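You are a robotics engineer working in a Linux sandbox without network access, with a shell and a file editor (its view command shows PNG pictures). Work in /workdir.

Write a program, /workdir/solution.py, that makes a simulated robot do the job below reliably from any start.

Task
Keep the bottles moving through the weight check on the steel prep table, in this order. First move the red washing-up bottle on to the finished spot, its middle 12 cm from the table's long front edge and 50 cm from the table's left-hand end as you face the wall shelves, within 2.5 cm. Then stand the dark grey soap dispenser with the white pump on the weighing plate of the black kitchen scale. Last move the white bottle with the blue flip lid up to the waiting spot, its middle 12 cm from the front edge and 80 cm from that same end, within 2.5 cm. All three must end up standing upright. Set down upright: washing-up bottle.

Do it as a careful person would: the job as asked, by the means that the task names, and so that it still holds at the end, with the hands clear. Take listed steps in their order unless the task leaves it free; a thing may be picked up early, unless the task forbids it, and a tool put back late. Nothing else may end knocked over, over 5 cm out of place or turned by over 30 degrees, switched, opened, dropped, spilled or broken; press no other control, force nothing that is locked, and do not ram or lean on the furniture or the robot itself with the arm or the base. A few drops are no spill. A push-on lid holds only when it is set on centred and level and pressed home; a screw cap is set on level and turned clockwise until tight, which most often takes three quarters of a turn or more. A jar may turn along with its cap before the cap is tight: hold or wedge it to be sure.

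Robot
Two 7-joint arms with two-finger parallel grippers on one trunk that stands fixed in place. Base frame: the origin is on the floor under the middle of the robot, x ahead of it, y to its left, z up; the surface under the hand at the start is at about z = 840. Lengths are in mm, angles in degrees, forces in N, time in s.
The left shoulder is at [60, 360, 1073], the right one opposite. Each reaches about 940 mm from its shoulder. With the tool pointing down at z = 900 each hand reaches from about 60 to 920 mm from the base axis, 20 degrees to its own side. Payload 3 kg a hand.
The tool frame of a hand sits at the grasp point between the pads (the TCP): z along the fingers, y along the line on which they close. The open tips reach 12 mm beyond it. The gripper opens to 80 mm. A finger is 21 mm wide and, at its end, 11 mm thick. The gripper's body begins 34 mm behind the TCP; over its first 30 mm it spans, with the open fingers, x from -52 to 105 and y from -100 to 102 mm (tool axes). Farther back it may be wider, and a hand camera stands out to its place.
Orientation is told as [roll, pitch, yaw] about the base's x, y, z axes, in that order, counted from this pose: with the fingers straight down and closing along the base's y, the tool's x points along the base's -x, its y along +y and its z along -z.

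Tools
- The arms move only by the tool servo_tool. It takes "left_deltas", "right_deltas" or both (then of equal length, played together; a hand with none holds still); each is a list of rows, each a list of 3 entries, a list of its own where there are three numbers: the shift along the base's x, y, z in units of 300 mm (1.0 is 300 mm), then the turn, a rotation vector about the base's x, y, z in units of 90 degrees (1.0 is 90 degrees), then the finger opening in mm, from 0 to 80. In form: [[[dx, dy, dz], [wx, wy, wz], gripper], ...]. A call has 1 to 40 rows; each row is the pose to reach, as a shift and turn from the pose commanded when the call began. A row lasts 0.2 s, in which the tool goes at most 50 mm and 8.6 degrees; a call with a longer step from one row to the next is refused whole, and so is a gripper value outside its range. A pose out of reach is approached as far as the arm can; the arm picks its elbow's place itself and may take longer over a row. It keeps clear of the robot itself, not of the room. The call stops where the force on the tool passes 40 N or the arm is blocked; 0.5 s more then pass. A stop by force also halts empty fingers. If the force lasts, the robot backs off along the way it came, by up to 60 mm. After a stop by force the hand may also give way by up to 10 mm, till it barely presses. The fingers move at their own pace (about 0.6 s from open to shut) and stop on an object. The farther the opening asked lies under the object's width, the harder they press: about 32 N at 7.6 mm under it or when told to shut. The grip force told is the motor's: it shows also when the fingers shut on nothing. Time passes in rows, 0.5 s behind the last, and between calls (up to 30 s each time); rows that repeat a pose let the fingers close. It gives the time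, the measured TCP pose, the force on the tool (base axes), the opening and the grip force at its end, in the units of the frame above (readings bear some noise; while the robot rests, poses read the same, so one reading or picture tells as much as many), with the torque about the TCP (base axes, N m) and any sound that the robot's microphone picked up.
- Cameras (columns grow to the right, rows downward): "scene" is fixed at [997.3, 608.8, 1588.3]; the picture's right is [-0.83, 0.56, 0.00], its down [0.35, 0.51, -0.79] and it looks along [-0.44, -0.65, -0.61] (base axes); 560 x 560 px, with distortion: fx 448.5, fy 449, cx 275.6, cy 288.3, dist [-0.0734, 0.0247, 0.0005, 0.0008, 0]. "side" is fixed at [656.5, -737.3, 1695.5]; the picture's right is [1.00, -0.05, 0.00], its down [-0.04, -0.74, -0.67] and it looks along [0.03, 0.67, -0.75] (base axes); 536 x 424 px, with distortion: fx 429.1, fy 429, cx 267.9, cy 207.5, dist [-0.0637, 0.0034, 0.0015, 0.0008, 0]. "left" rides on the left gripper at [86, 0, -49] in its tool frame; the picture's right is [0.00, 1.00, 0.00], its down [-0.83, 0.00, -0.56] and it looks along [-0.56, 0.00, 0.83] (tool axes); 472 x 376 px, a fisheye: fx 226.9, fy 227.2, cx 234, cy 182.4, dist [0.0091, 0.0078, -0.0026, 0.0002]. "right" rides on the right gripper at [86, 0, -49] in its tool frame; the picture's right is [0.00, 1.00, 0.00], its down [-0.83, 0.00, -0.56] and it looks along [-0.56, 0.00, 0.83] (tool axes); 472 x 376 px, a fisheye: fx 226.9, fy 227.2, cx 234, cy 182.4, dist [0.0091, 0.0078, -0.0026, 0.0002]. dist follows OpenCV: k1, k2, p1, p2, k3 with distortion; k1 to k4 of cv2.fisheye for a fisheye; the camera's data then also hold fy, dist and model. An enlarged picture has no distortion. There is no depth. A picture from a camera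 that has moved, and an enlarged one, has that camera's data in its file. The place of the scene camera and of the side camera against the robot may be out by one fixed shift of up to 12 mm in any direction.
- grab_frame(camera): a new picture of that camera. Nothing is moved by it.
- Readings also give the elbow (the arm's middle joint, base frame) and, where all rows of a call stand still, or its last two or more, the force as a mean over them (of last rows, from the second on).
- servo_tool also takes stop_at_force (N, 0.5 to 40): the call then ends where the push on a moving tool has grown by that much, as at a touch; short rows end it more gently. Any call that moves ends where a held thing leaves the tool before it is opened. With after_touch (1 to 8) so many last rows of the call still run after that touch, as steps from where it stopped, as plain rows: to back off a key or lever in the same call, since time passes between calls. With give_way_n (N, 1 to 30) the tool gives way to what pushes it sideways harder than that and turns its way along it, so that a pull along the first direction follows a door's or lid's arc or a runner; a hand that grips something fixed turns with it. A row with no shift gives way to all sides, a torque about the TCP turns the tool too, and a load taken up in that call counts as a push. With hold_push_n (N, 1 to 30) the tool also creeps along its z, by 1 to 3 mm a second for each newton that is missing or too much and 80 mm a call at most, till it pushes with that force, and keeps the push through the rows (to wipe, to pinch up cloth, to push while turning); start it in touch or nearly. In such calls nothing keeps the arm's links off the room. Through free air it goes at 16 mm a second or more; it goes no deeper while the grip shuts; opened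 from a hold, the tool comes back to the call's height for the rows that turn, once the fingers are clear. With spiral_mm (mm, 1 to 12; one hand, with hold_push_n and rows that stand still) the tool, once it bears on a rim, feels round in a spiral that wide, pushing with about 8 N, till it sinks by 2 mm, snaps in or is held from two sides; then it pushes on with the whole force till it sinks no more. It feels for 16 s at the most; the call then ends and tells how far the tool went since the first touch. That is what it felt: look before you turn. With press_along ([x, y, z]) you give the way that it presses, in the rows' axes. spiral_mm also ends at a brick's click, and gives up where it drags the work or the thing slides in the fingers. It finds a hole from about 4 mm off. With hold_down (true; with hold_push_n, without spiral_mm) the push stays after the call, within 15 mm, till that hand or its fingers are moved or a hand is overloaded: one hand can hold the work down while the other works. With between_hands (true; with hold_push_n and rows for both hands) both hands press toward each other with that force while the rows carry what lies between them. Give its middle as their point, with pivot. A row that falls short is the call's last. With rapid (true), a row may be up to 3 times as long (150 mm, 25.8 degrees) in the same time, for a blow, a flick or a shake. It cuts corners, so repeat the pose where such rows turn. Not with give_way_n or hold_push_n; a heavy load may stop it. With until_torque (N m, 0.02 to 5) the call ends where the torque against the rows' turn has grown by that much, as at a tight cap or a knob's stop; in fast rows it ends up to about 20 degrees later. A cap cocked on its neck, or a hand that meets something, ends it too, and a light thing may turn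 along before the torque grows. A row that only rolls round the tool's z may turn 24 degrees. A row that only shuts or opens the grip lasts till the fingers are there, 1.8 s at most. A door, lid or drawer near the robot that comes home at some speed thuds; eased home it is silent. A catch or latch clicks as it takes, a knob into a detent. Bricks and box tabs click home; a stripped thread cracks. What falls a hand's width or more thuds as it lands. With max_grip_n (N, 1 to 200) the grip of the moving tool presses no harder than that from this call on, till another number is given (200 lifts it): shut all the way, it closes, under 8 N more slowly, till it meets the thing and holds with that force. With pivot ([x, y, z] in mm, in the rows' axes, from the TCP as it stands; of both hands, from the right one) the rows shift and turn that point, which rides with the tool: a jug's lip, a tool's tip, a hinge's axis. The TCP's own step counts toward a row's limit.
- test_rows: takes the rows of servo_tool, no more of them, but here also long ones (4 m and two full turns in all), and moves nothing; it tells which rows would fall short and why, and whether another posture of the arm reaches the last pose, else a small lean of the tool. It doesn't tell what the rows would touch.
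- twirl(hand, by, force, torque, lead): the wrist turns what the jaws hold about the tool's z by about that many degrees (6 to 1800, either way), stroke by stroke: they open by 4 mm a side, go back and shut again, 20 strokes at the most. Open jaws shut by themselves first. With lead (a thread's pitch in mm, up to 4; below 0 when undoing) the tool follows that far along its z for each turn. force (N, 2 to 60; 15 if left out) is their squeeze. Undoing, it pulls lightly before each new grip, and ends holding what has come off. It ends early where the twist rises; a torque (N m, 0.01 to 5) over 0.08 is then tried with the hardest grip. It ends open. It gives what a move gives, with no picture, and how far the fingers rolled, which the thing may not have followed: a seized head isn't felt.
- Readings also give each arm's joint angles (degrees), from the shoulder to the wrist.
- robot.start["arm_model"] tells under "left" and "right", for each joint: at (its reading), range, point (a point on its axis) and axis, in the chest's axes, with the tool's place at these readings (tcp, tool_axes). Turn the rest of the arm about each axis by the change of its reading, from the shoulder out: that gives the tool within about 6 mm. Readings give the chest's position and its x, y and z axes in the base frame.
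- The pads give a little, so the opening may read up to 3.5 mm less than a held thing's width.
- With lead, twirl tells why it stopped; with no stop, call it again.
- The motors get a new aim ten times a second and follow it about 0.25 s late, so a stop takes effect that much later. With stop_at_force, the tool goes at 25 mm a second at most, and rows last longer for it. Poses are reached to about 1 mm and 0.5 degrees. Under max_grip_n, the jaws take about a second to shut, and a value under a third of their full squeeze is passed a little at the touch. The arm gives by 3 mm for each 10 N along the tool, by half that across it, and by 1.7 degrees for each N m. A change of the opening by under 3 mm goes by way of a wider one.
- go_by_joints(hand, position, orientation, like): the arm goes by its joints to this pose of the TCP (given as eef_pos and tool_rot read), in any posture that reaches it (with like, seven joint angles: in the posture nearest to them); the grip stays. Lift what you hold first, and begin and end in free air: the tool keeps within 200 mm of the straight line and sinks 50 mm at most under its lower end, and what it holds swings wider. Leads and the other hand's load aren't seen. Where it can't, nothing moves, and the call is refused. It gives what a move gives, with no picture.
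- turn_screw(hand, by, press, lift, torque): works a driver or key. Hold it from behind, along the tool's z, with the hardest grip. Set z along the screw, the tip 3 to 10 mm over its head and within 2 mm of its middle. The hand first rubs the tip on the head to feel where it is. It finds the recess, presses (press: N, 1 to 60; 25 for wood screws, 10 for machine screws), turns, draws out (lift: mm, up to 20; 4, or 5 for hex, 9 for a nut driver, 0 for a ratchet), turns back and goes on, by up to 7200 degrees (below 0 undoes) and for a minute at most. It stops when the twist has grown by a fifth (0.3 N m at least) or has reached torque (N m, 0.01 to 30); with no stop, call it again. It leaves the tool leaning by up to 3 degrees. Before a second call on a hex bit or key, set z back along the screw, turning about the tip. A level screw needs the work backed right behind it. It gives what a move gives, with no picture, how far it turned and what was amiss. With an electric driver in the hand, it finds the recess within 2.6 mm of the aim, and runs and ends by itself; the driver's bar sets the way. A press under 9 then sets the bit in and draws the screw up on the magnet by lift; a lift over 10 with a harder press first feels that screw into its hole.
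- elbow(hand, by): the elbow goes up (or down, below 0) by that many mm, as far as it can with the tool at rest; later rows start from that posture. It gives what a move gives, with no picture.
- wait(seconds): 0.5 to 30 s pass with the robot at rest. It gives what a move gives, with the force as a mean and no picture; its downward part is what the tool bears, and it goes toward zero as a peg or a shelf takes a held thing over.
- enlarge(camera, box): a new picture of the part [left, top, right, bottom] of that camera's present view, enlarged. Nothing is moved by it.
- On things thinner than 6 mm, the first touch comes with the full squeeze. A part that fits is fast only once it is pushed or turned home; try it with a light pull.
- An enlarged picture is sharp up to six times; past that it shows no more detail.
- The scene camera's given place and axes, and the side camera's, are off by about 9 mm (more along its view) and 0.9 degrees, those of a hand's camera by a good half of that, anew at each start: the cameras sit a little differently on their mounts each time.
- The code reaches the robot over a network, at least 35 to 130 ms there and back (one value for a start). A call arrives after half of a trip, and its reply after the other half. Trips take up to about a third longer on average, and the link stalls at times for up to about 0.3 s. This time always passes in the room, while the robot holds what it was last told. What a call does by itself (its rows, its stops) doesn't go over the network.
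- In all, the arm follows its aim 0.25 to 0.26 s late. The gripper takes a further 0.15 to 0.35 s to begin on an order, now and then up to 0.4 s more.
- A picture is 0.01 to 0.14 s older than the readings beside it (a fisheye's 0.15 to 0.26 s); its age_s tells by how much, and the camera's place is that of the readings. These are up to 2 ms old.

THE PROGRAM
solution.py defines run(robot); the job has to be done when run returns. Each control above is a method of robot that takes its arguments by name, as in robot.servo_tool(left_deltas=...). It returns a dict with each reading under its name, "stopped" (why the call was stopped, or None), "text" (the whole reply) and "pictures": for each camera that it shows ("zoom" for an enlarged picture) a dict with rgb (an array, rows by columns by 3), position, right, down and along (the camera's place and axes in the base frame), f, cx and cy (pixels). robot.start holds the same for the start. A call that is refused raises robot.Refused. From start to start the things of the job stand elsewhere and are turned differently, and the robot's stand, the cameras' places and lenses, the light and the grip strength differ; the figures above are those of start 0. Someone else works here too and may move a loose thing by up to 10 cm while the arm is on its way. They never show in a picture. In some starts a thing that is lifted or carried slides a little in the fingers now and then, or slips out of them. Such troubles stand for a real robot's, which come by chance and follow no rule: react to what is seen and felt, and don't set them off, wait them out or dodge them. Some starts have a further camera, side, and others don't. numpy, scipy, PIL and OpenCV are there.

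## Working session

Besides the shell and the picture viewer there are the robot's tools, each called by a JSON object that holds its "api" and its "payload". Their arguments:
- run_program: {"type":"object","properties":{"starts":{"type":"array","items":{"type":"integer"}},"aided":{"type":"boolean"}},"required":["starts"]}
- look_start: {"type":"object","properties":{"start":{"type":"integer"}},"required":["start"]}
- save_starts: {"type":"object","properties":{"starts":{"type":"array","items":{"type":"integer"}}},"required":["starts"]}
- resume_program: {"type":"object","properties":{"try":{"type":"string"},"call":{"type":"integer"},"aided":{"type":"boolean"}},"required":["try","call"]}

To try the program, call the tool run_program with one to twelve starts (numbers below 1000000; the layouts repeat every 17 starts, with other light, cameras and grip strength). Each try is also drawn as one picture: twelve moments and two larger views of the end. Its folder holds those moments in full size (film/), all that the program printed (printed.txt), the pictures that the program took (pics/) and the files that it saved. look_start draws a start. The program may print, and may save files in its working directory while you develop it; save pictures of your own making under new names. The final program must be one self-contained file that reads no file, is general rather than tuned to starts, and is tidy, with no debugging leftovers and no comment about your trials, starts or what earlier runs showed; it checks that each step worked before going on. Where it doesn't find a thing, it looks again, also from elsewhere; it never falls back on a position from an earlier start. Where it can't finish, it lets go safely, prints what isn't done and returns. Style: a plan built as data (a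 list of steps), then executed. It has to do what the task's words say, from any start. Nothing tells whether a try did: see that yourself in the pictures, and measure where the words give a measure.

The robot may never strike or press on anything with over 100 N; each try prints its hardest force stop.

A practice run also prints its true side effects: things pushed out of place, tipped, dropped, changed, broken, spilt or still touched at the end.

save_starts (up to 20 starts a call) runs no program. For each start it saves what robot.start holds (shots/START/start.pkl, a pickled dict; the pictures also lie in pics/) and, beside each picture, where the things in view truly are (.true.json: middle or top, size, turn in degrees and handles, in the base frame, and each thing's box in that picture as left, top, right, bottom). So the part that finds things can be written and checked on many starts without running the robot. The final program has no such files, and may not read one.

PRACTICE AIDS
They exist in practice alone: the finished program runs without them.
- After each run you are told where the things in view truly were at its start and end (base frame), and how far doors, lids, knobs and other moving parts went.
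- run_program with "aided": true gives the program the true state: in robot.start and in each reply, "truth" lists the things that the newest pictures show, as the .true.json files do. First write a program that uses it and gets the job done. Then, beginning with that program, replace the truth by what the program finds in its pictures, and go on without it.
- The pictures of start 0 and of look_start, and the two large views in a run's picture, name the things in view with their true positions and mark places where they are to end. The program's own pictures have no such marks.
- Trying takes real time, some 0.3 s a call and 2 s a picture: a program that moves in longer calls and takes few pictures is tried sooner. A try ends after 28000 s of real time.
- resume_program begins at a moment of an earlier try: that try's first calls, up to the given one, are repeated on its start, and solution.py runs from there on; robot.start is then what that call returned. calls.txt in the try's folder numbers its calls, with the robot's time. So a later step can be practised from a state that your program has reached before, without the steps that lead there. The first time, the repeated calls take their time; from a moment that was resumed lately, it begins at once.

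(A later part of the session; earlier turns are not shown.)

View /workdir/viz/m_scene0.jpg

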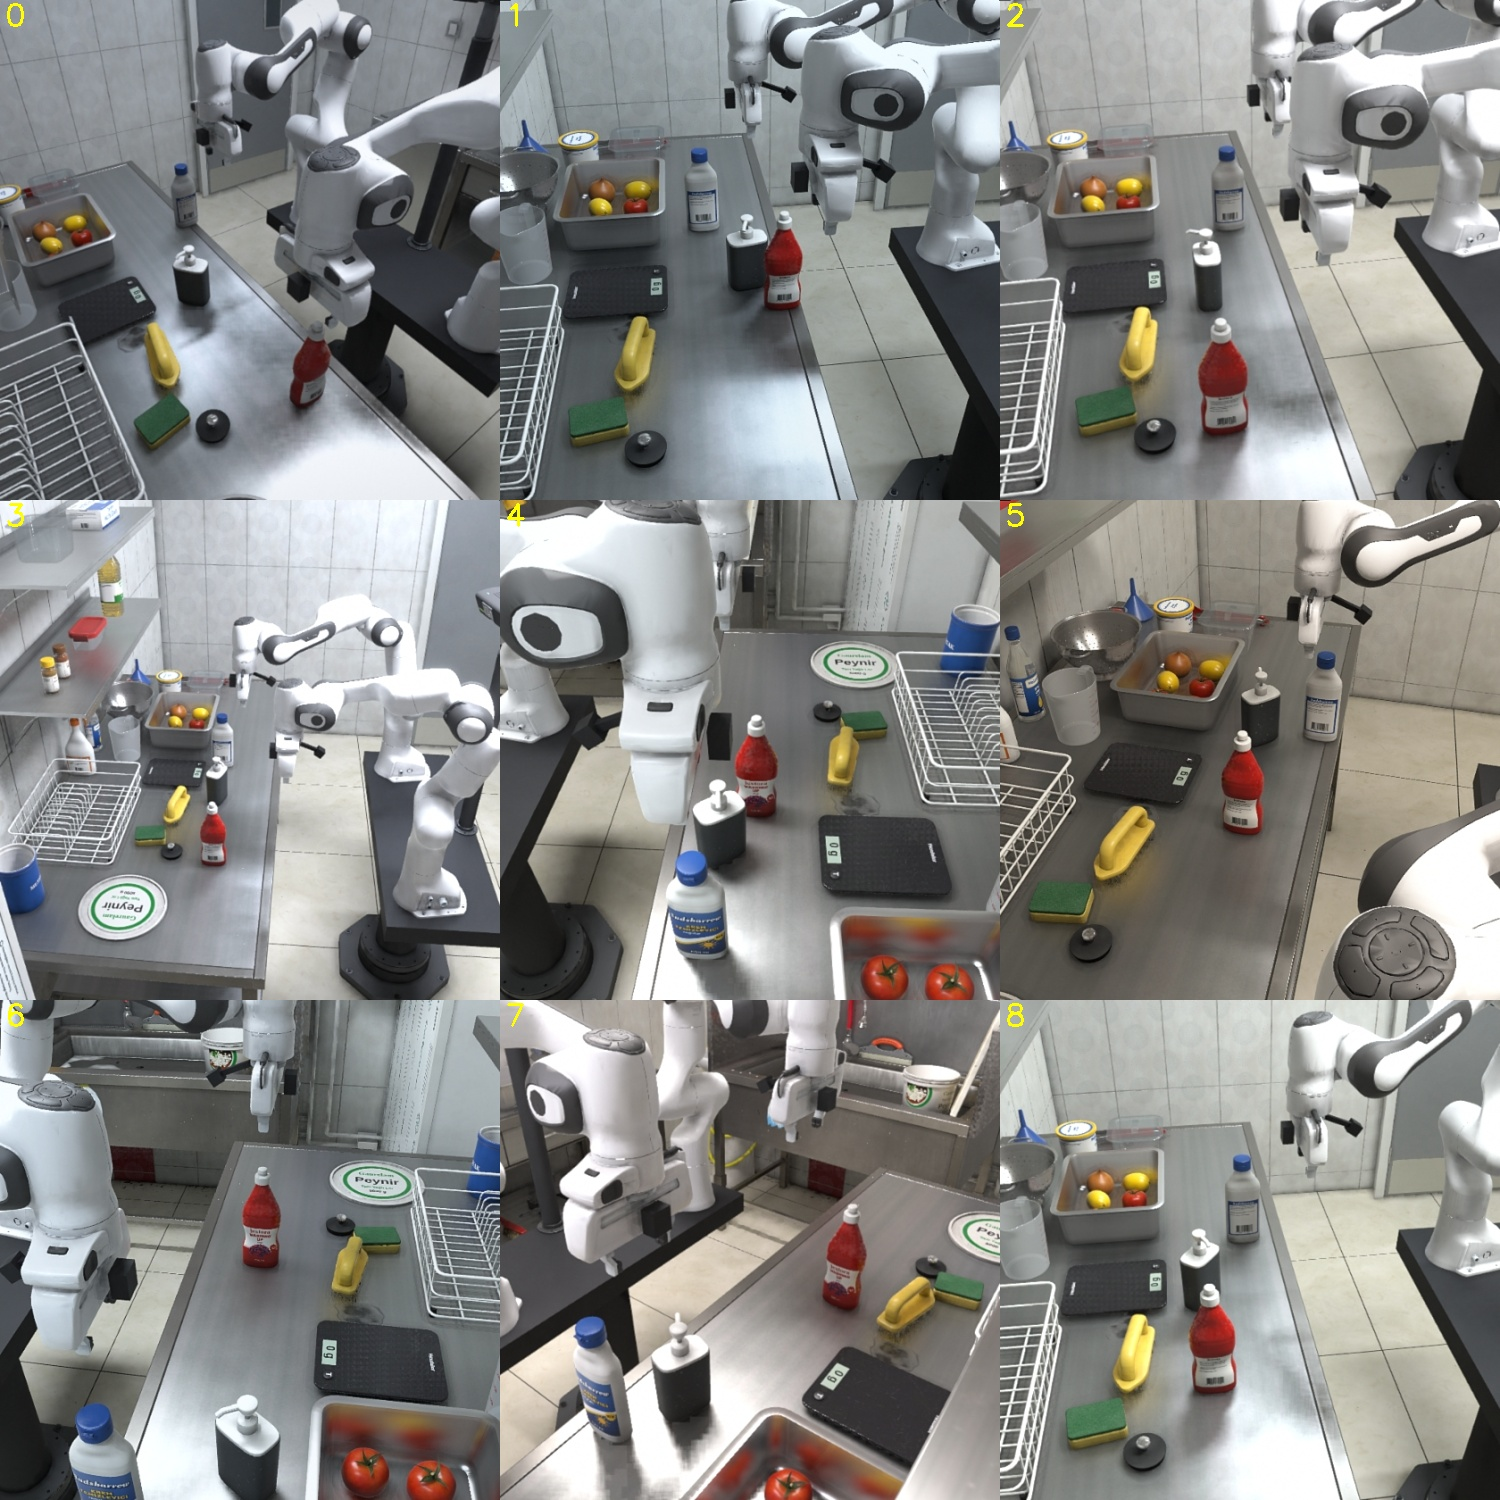

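View /workdir/viz/m_scene1.jpg

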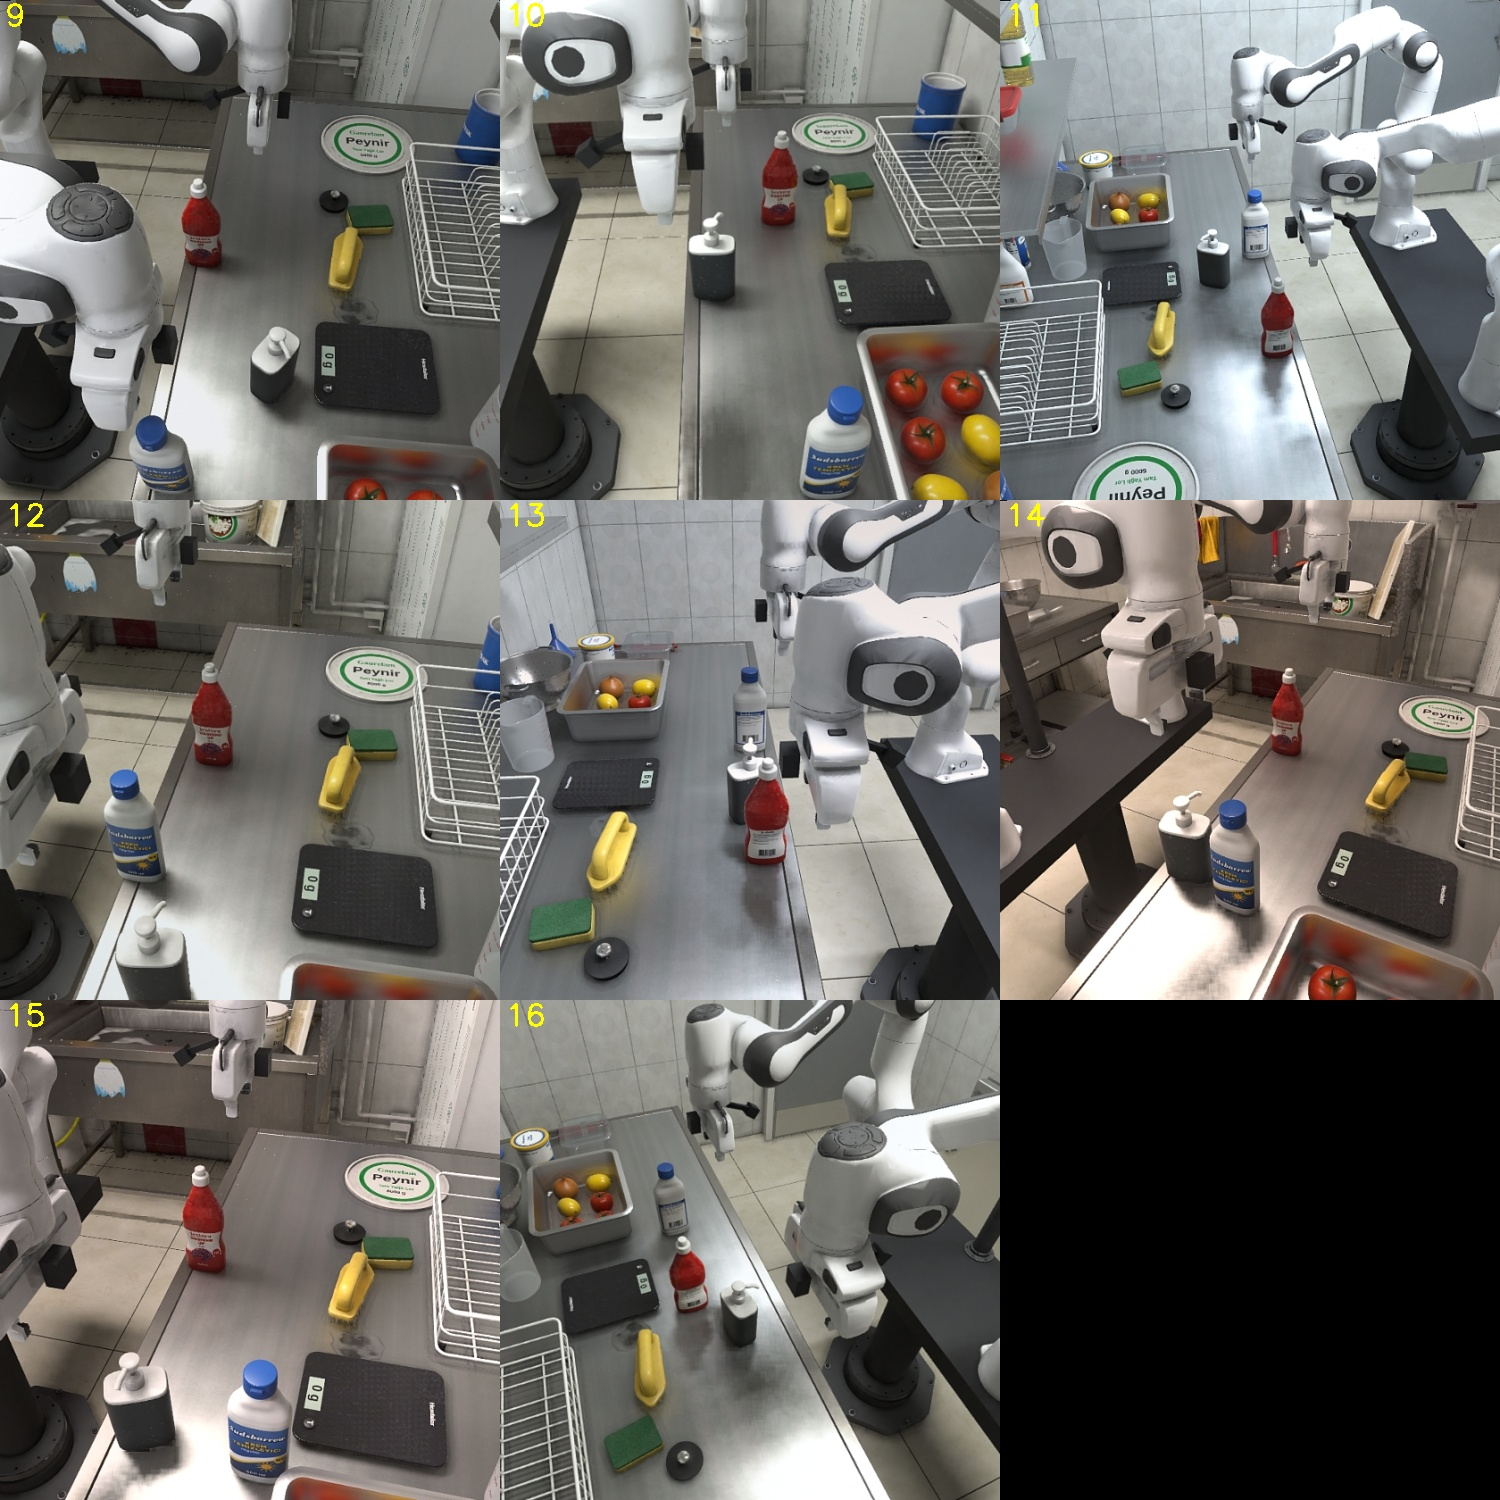

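View /workdir/viz/m_right0.jpg

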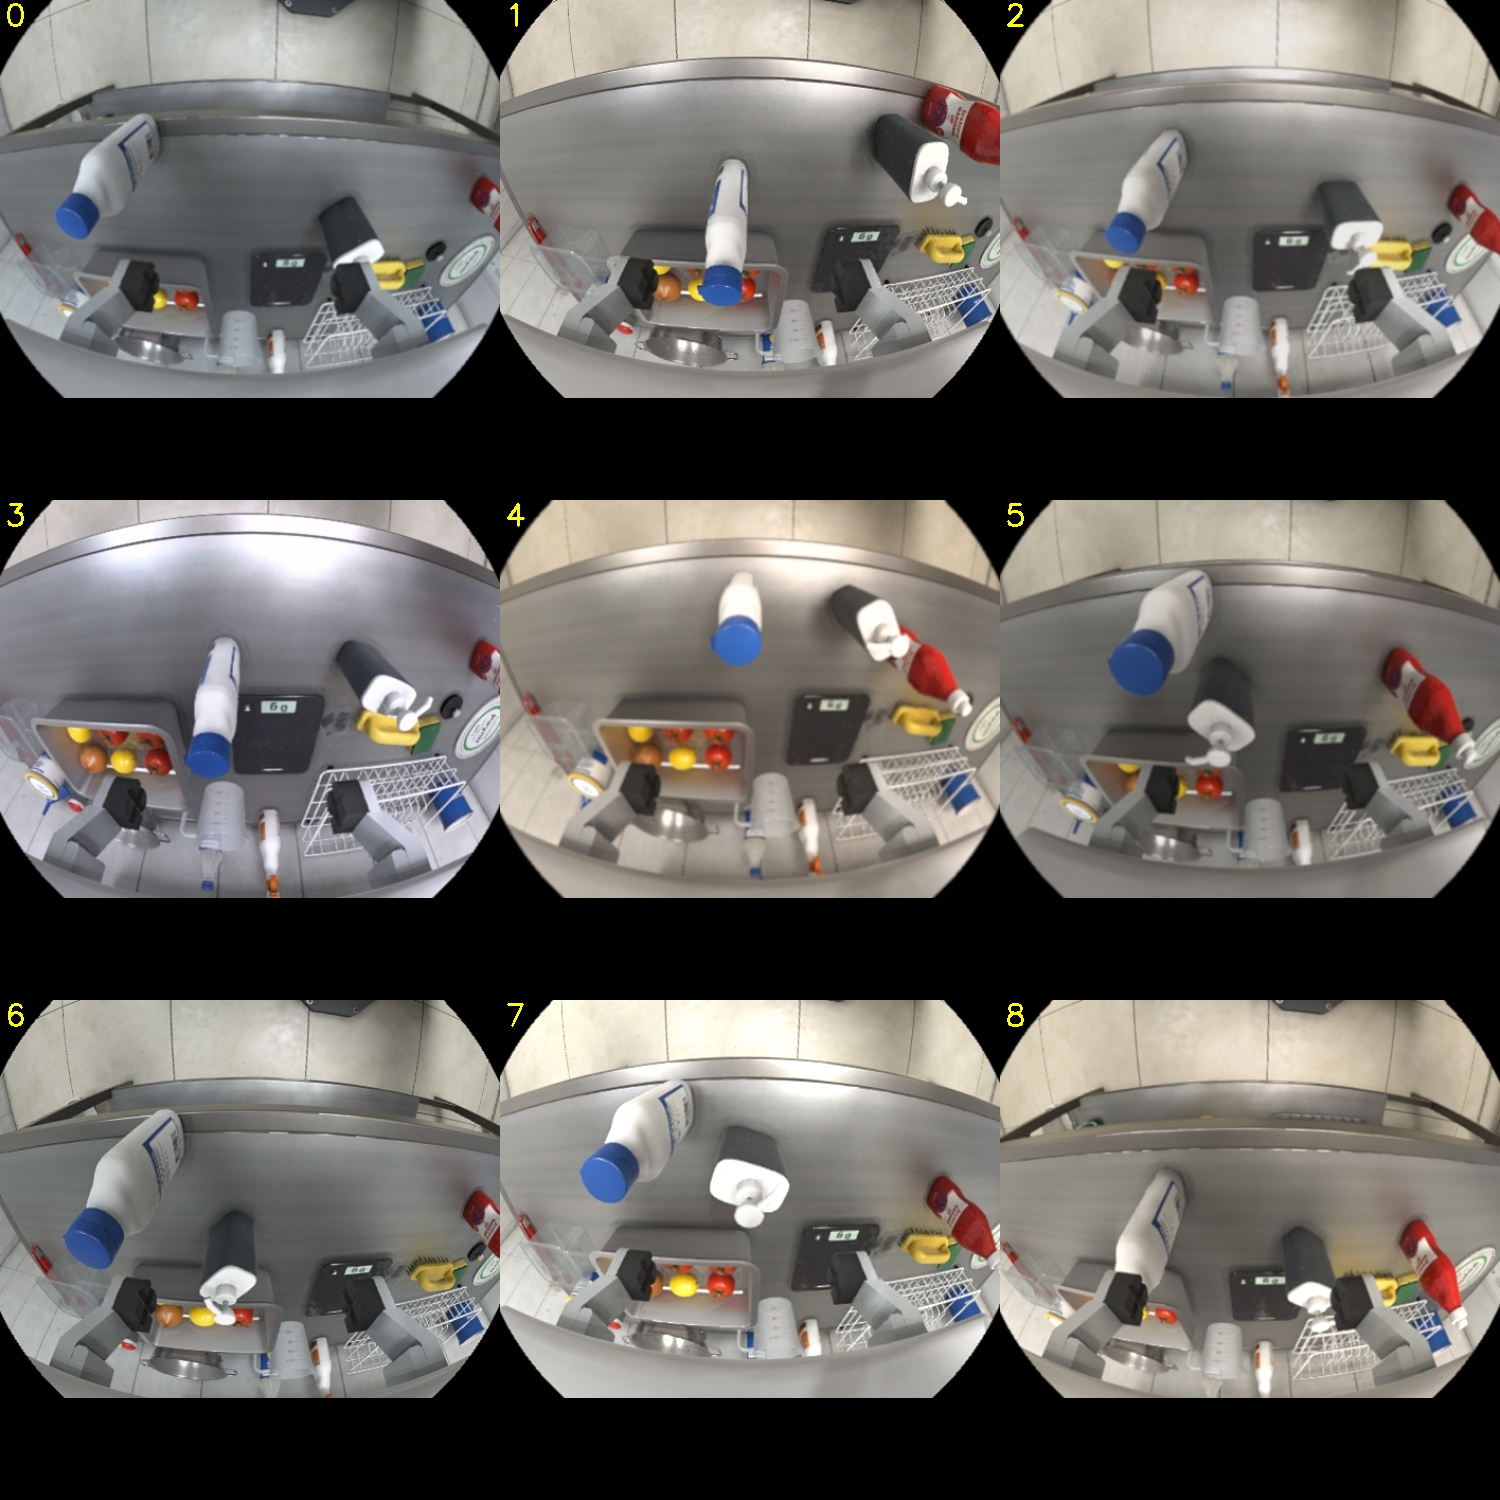

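View /workdir/viz/m_left0.jpg

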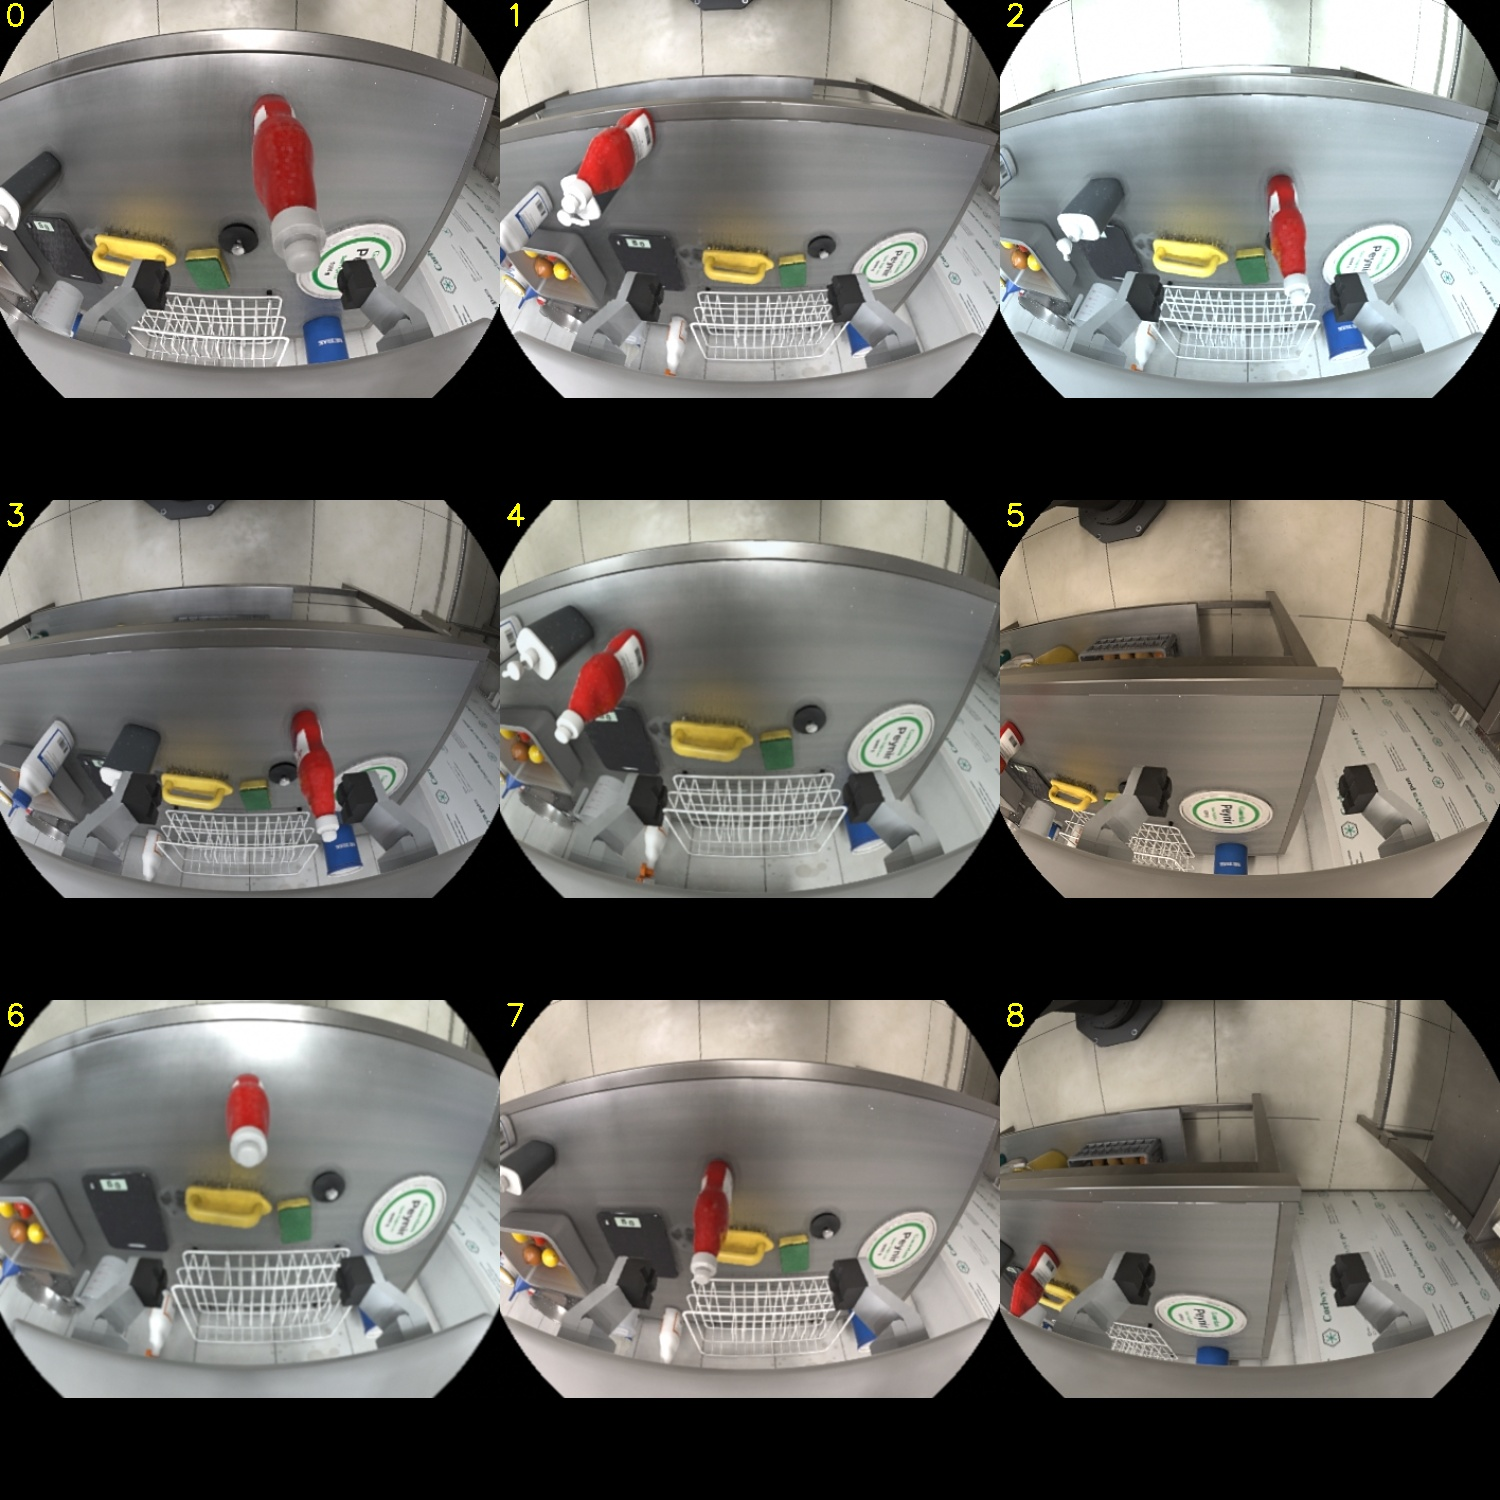

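```bash
cd /workdir; cat > dev/lib0.py <<'E'
import numpy as np, pickle, time
from scipy.spatial.transform import Rotation as Rot
R0=np.diag([-1.,1,-1])
def rot_of(rpy): return Rot.from_euler('xyz',rpy,degrees=True).as_matrix()@R0
def aim(az,tilt,roll=0):
    return (Rot.from_euler('z',az,degrees=True)*Rot.from_euler('y',-tilt,degrees=True)).as_matrix()@R0@Rot.from_euler('z',roll,degrees=True).as_matrix()
class B:
    def __init__(s,robot):
        s.r=robot; s.last=robot.start; s.g={'left':80,'right':80}; s.log=[]
    def pose(s,h): return np.array(s.last[h+'_eef_pos']),rot_of(s.last[h+'_tool_rot'])
    def call(s,name,**k):
        t=time.time(); o=getattr(s.r,name)(**k)
        if 'left_eef_pos' in o: s.last=o
        s.log.append((name,k,o)); return o
    def move(s,h,p,R=None,g=None,step=40,astep=8,hold=1,**k):
        p0,Ra=s.pose(h); R=Ra if R is None else R
        if g is not None: s.g[h]=g
        d=np.array(p)-p0; w=Rot.from_matrix(R@Ra.T).as_rotvec(degrees=True)
        n=int(max(1,np.ceil(np.linalg.norm(d)/step),np.ceil(np.linalg.norm(w)/astep)))
        rows=[[list(d*i/n/300),list(w*i/n/90),s.g[h]] for i in list(range(1,n+1))+[n]*hold]
        o=s.call('servo_tool',**{h+'_deltas':rows},**k)
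        print('move',h,np.round(p),'->',o[h+'_eef_pos'],o[h+'_tool_rot'],o[h+'_joint angles'],'F',o[h+'_force'],'T',o[h+'_torque'],'w',o[h+'_width'],o[h+'_grip_force'],o['stopped'],list(o['pictures']),o['t'])
        return o
    def save(s): pickle.dump(s.log,open('log.pkl','wb'))
E
cat dev/lib0.py > solution.py; cat >> solution.py <<'E'
def run(robot):
    b=B(robot)
    print(robot.start.keys())
    o=b.call('enlarge',camera='scene',box=[170,265,260,355]); print(o.keys(), o['text'], {k:(v.shape if k=='rgb' else v) for k,v in o['pictures']['zoom'].items()})
    b.call('enlarge',camera='scene',box=[190,100,300,210])
    b.move('left',[560,260,1200],aim(0,0))
    b.move('left',[450,520,1200],aim(0,0))
    b.call('grab_frame',camera='left')
    b.move('right',[480,-107,1150],aim(0,0))
    o=b.move('right',[480,-107,1000],aim(0,56)); print(o['text'])
    o=b.call('grab_frame',camera='right'); print(o['text'])
    b.call('enlarge',camera='right',box=[154,102,314,262])
    b.call('grab_frame',camera='side')
    b.call('enlarge',camera='side',box=[60,120,300,360])
    b.call('grab_frame',camera='scene')
    b.move('right',[380,-300,1020],aim(-40,56))
    b.call('grab_frame',camera='right')
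    b.call('enlarge',camera='right',box=[114,62,354,302])
    b.move('left',[400,400,1020],aim(-27,56))
    b.call('grab_frame',camera='left')
    b.call('enlarge',camera='left',box=[114,62,354,302])
    o=b.call('test_rows',right_deltas=[[[2,0.3,0],[0,0,0.3],80]]); print(o)
    b.save()
E
```

```text
(no output)
```

{"api": "run_program", "payload": {"starts": [0], "aided": true}}

```text
start 0: the program ran to its end; ended at 18 s after 19 calls; force stops 0; side effects: none; picture: runs/002_start0/film.png
truly, at the start (base frame, mm): washing-up liquid middle [627.0, 286.0, 952.0], turned 0.0 degrees; front of the prep table top [640.0, -180.0, 840.0], turned 0.0 degrees; grey soap dispenser middle [687.0, -107.0, 912.0], turned 130.0 degrees; kitchen scale pan top [918.0, -190.0, 858.0], turned -90.0 degrees; cream cleaner middle [536.0, -447.0, 943.0], turned 0.0 degrees; cream cleaner flip lid middle [536.0, -447.0, 1050.0], turned to -0.0 degrees (shut 0.0, open 150.0); soap pump middle [693.0, -105.0, 1006.0], slid to -0.0 (shut 0.0, open 13.0); sink plug middle [830.0, 240.0, 858.0], turned 0.0 degrees; scrubbing brush middle [849.0, 47.0, 882.0], turned 80.0 degrees; sponge middle [910.0, 180.0, 856.0]; kitchen scale tare button middle [814.0, -245.0, 859.0], slid to -0.0 (shut 0.0, open 2.0); pail lid middle [925.0, 480.0, 844.0], turned 0.0 degrees
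truly, at the end (base frame, mm): washing-up liquid middle [627.0, 286.0, 952.0], turned 0.0 degrees; front of the prep table top [640.0, -180.0, 840.0], turned 0.0 degrees; grey soap dispenser middle [687.0, -107.0, 912.0], turned 130.0 degrees; kitchen scale pan top [918.0, -190.0, 858.0], turned -90.0 degrees; cream cleaner middle [536.0, -447.0, 943.0], turned 0.0 degrees; cream cleaner flip lid middle [536.0, -447.0, 1050.0], turned to -0.0 degrees (shut 0.0, open 150.0); soap pump middle [693.0, -105.0, 1006.0], slid to -0.0 (shut 0.0, open 13.0)
truly, parts that move: cream cleaner flip lid turns from 0 (shut) to 150 (open) degrees: -0 at the start, -0 to -0 on the way, -0 at the end; soap pump slides from 0 (shut) to 13 (open) mm: -0 at the start, -0 to -0 on the way, -0 at the end; kitchen scale tare button slides from 0 (shut) to 2 (open) mm: -0 at the start, -0 to -0 on the way, -0 at the end

left_tool_rot: [0.0, 0.0, 0.0]
left_force: [0.0, 0.4, -0.4]
left_torque: [-0.02, -0.02, 0.01]
left_width: 80.0
left_grip_force: 0.0
left_joint angles: [-4.6, -26.0, -14.4, 125.4, -6.3, 79.9, -16.5]
left_elbow: [-6.1, 375.3, 1391.1]
right_eef_pos: [480.9, -107.1, 1000.1]
right_tool_rot: [0.3, -56.0, -0.3]
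right_force: [-0.3, -0.6, -0.3]
right_torque: [0.02, 0.01, 0.05]
right_width: 79.9
right_grip_force: 0.0
right_joint angles: [-47.5, -50.9, 77.5, 157.9, -41.5, -18.8, 92.2]
right_elbow: [-38.9, -132.1, 1286.0]
right joints allow a turn about the tool's z of: [130.0, -330.0]
chest position: [0.3, -0.0, 1073.1]
chest axes: [[1.0, 0.0, -0.0001], [0.0, 1.0, 0.0], [0.0001, 0.0, 1.0]]
taken
move right [ 380 -300 1020] -> [379.5, -299.8, 1020.3] [-0.4, -56.0, -39.6] [-38.1, -35.4, 84.7, 153.6, 139.4, -32.9, -58.5] F [0.8, -0.3, 0.3] T [0.01, -0.01, -0.02] w 79.9 0.0 None [] 13.9
move left [ 400  400 1020] -> [406.9, 414.1, 1039.5] [-2.0, -49.7, -22.8] [-41.0, -52.3, 24.9, 173.7, 84.8, 50.7, -99.9] F [-0.4, 0.0, -0.2] T [-0.01, -0.01, -0.03] w 80.0 0.0 None [] 17.4
{'stopped': None, 'text': 'right hand would fall short: row 1 (row 1: joint 5, 6 at its end (1 is at the shoulder); short by 164.0 mm and 7.0 degrees; another posture of the arm reaches the last pose)', 'right hand would fall short': 'row 1 (row 1: joint 5, 6 at its end (1 is at the shoulder); short by 164.0 mm and 7.0 degrees; another posture of the arm reaches the last pose)', 'truth': [{'name': 'washing-up liquid', 'centre': [627.0, 286.0, 952.0], 'size': [78.0, 50.0, 225.0], 'yaw': 0.0, 'tilt': 0, 'foot_top_z': [840.0, 1065.0]}, {'name': 'front of the prep table', 'top': [640.0, -180.0, 840.0], 'size': [220.0, 1600.0], 'yaw': 0.0}, {'name': 'grey soap dispenser', 'centre': [687.0, -107.0, 912.0], 'size': [87.0, 56.0, 144.0], 'yaw': 130.0, 'tilt': 0, 'foot_top_z': [840.0, 984.0]}, {'name': 'kitchen scale pan', 'top': [918.0, -190.0, 858.0], 'size': [146.0, 140.0], 'yaw': -90.0}, {'name': 'cream cleaner', 'centre': [536.0, -447.0, 943.0], 'size': [80.0, 46.0, 205.0], 'yaw': 0.0, 'tilt': 0, 'foot_top_z': [840.0, 1045.0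]}, {'name': 'cream cleaner flip lid', 'centre': [536.0, -447.0, 1050.0], 'handles': [[536.0, -469.0, 1047.0]], 'moves': 'turns', 'axis': [-1.0, 0.0, 0.0], 'pivot': [536.0, -427.0, 1047.0], 'now': -0.0, 'shut_open': [0.0, 150.0]}, {'name': 'soap pump', 'centre': [693.0, -105.0, 1006.0], 'moves': 'slides', 'axis': [0.0, 0.0, -1.0], 'now': -0.0, 'shut_open': [0.0, 13.0]}], 'pictures': {}}
```

```bash
cd /workdir; ls -R runs/002_start0; head -30 runs/002_start0/printed.txt | cut -c1-600; cat runs/002_start0/calls.txt | cut -c1-200
```

```text
runs/002_start0:
calls.txt
film
film.png
log.pkl
pics
printed.txt
solution.py

runs/002_start0/film:
00_0s.png
01_0s.png
02_6s.png
03_6s.png
04_6s.png
05_10s.png
06_10s.png
07_17s.png
08_17s.png
09_17s.png
10_18s.png
11_18s.png

runs/002_start0/pics:
000_left.json
000_left.png
000_right.json
000_right.png
000_scene.json
000_scene.png
000_side.json
000_side.png
001_zoom.json
001_zoom.png
002_zoom.json
002_zoom.png
005_left.json
005_left.png
009_right.json
009_right.png
010_zoom.json
010_zoom.png
011_side.json
011_side.png
012_zoom.json
012_zoom.png
013_scene.json
013_scene.png
015_right.json
015_right.png
016_zoom.json
016_zoom.png
019_left.json
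019_left.png
020_zoom.json
020_zoom.png
dict_keys(['stopped', 'text', 't', 'left_eef_pos', 'left_tool_rot', 'left_force', 'left_torque', 'left_width', 'left_grip_force', 'left_joint angles', 'left_elbow', 'right_eef_pos', 'right_tool_rot', 'right_force', 'right_torque', 'right_width', 'right_grip_force', 'right_joint angles', 'right_elbow', 'chest position', 'chest axes', 'truth', 'pictures', 'arm_model'])
dict_keys(['stopped', 'text', '6.18 times; it has an f, cx and cy of its own', 'truth', 'pictures']) 6.18 times; it has an f, cx and cy of its own {'position': array([ 997.3,  608.8, 1588.3]), 'right': array([-0.8271,  0.562 ,  0.    ]), 'down': array([ 0.3456,  0.5087, -0.7885]), 'along': array([-0.4432, -0.6522, -0.615 ]), 'f': 2770.3, 'cx': 656.3, 'cy': 145.1, 'age_s': 0.099, 'rgb': (560, 560, 3)}
move left [ 560  260 1200] -> [559.4, 260.2, 1200.5] [0.0, -0.1, 0.0] [7.0, -9.7, 4.0, 110.4, 0.7, 79.1, 10.7] F [0.0, -0.2, 0.6] T [0.02, 0.02, -0.03] w 80.0 0.1 None [] 2.0
move left [ 450  520 1200] -> [449.8, 520.2, 1198.9] [-0.1, 0.0, 0.0] [-4.6, -26.0, -14.4, 125.4, -6.3, 79.9, -16.6] F [0.7, -0.4, 0.3] T [-0.02, -0.02, -0.01] w 80.0 0.0 None [] 4.4
move right [ 480 -107 1150] -> [478.8, -107.2, 1149.4] [-0.1, 0.0, 0.0] [11.6, -13.4, 17.9, 121.1, 4.2, 71.8, 27.7] F [-0.4, 0.2, -0.5] T [0.01, 0.01, 0.02] w 79.9 0.1 None [] 6.4
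move right [ 480 -107 1000] -> [480.9, -107.1, 1000.1] [0.3, -56.0, -0.3] [-47.5, -50.9, 77.5, 157.9, -41.5, -18.8, 92.2] F [-0.3, -0.6, -0.3] T [0.02, 0.01, 0.05] w 79.9 0.0 None [] 8.8
t: 8.8
left_eef_pos: [450.3, 520.0, 1198.9]
left_tool_rot: [0.0, 0.0, 0.0]
left_force: [0.0, 0.4, -0.4]
left_torque: [-0.02, -0.02, 0.01]
left_width: 80.0
left_grip_force: 0.0
left_joint angles: [-4.6, -26.0, -14.4, 125.4, -6.3, 79.9, -16.5]
left_elbow: [-6.1, 375.3, 1391.1]
right_eef_pos: [480.9, -107.1, 1000.1]
right_tool_rot: [0.3, -56.0, -0.3]
right_force: [-0.3, -0.6, -0.3]
right_torque: [0.02, 0.01, 0.05]
right_width: 79.9
right_grip_force: 0.0
right_joint angles: [-47.5, -50.9, 77.5, 157.9, -41.5, -18.8, 92.2]
right_elbow: [-38.9, -132.1, 1286.0]
right joints allow a turn about the tool's z of: [130.0, -330.0]
chest position: [0.3, -0.0, 1073.1]
chest axes: [[1.0, 0.0, -0.0001], [0.0, 1.0, 0.0], [0.0001, 0.0, 1.0]]
taken
move right [ 380 -300 1020] -> [379.5, -299.8, 1020.3] [-0.4, -56.0, -39.6] [-38.1, -35.4, 84.7, 153.6, 139.4, -32.9, -58.5] F [0.8, -0.3, 0.3] T [0.01, -0.01, -0.02] w 79.9 0.0 None [] 13.9
move left [ 400  400 1020] -> [406.9, 414.1, 1039.5] [-2.0, -49.7, -22.8] [-41.0, -52.3, 24.9, 173.7, 84.8, 50.7, -99.9] F [-0.4, 0.0, -0.2] T [-0.01, -0.01, -0.03] w 80.0 0.0 None [] 17.4
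{'stopped': None, 'text': 'right hand would fall short: row 1 (row 1: joint 5, 6 at its end (1 is at the shoulder); short by 164.0 mm and 7.0 degrees; another posture of the arm reaches the last pose)', 'right hand would fall short': 'row 1 (row 1: joint 5, 6 at its end (1 is at the shoulder); short by 164.0 mm and 7.0 degrees; another posture of the arm reaches the last pose)', 'truth': [{'name': 'washing-up liquid', 'centre': [627.0, 286.0, 952.0], 'size': [78.0, 50.0, 225.0], 'yaw': 0.0, 'tilt': 0, 'foot_top_z': [840.0, 1065.0]}, {'name': 'front of the prep table', 'top': [640.0, -180.0, 84
1 0.1 s enlarge
2 0.3 s enlarge
3 2.0 s servo_tool
4 4.4 s servo_tool
5 4.5 s grab_frame
6 6.4 s servo_tool
7 8.8 s servo_tool
8 9.0 s grab_frame
9 9.1 s enlarge
10 9.3 s grab_frame
11 9.4 s enlarge
12 9.6 s grab_frame
13 13.9 s servo_tool
14 14.0 s grab_frame
15 14.2 s enlarge
16 17.4 s servo_tool
17 17.6 s grab_frame
18 17.9 s enlarge
19 18.0 s test_rows
```

View /workdir/runs/002_start0/film.png

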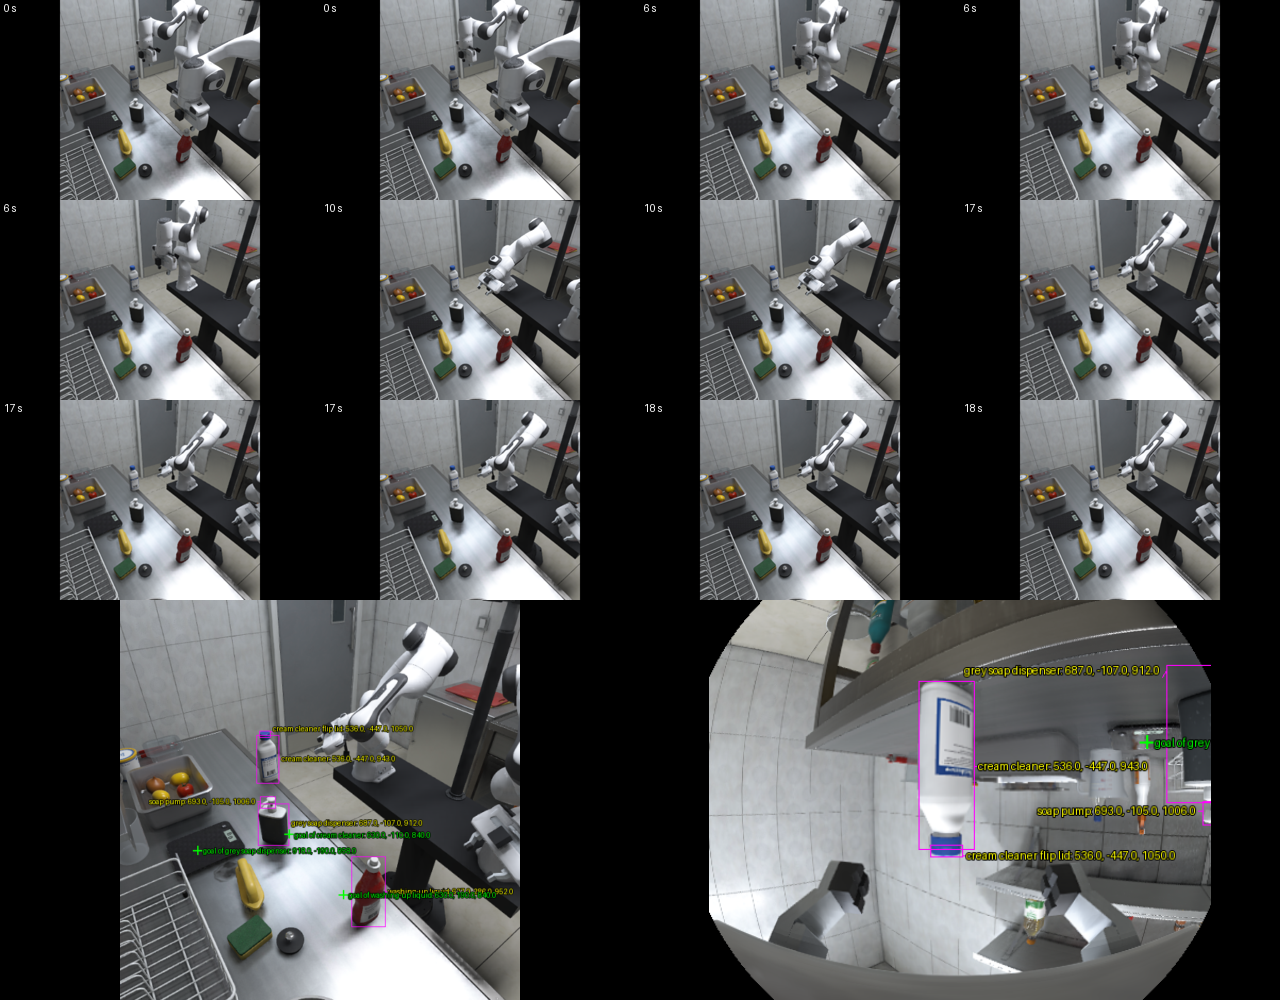

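```bash
cd /workdir; cat > dev/mont.py <<'E'
import sys,cv2,numpy as np
def mont(ims,out,cols=3,size=500,labels=None):
    cs=[]
    for i,im in enumerate(ims):
        h,w=im.shape[:2]; k=size/w
        im=cv2.resize(im,None,fx=k,fy=k,interpolation=cv2.INTER_AREA if k<1 else cv2.INTER_CUBIC)
        if labels: cv2.putText(im,str(labels[i]),(5,18),0,0.55,(0,255,255),2)
        cs.append(im[:,:size])
    rows=[]
    for r in range(0,len(cs),cols):
        row=cs[r:r+cols]; H=max(c.shape[0] for c in row)
        R=np.zeros((H,size*cols,3),np.uint8)
        for j,c in enumerate(row): R[:c.shape[0],j*size:j*size+c.shape[1]]=c
        rows.append(R)
    cv2.imwrite(out,np.vstack(rows))
if __name__=='__main__':
    out,cols,size=sys.argv[1],int(sys.argv[2]),int(sys.argv[3])
    mont([cv2.imread(f) for f in sys.argv[4:]],out,cols,size,[f.split('/')[-1][:-4] for f in sys.argv[4:]])
E
P=runs/002_start0/pics; python3 dev/mont.py viz/a.jpg 3 500 $P/001_zoom.png $P/002_zoom.png $P/012_zoom.png $P/005_left.png $P/009_right.png $P/010_zoom.png $P/016_zoom.png $P/020_zoom.png $P/019_left.png
```

```text
(no output)
```

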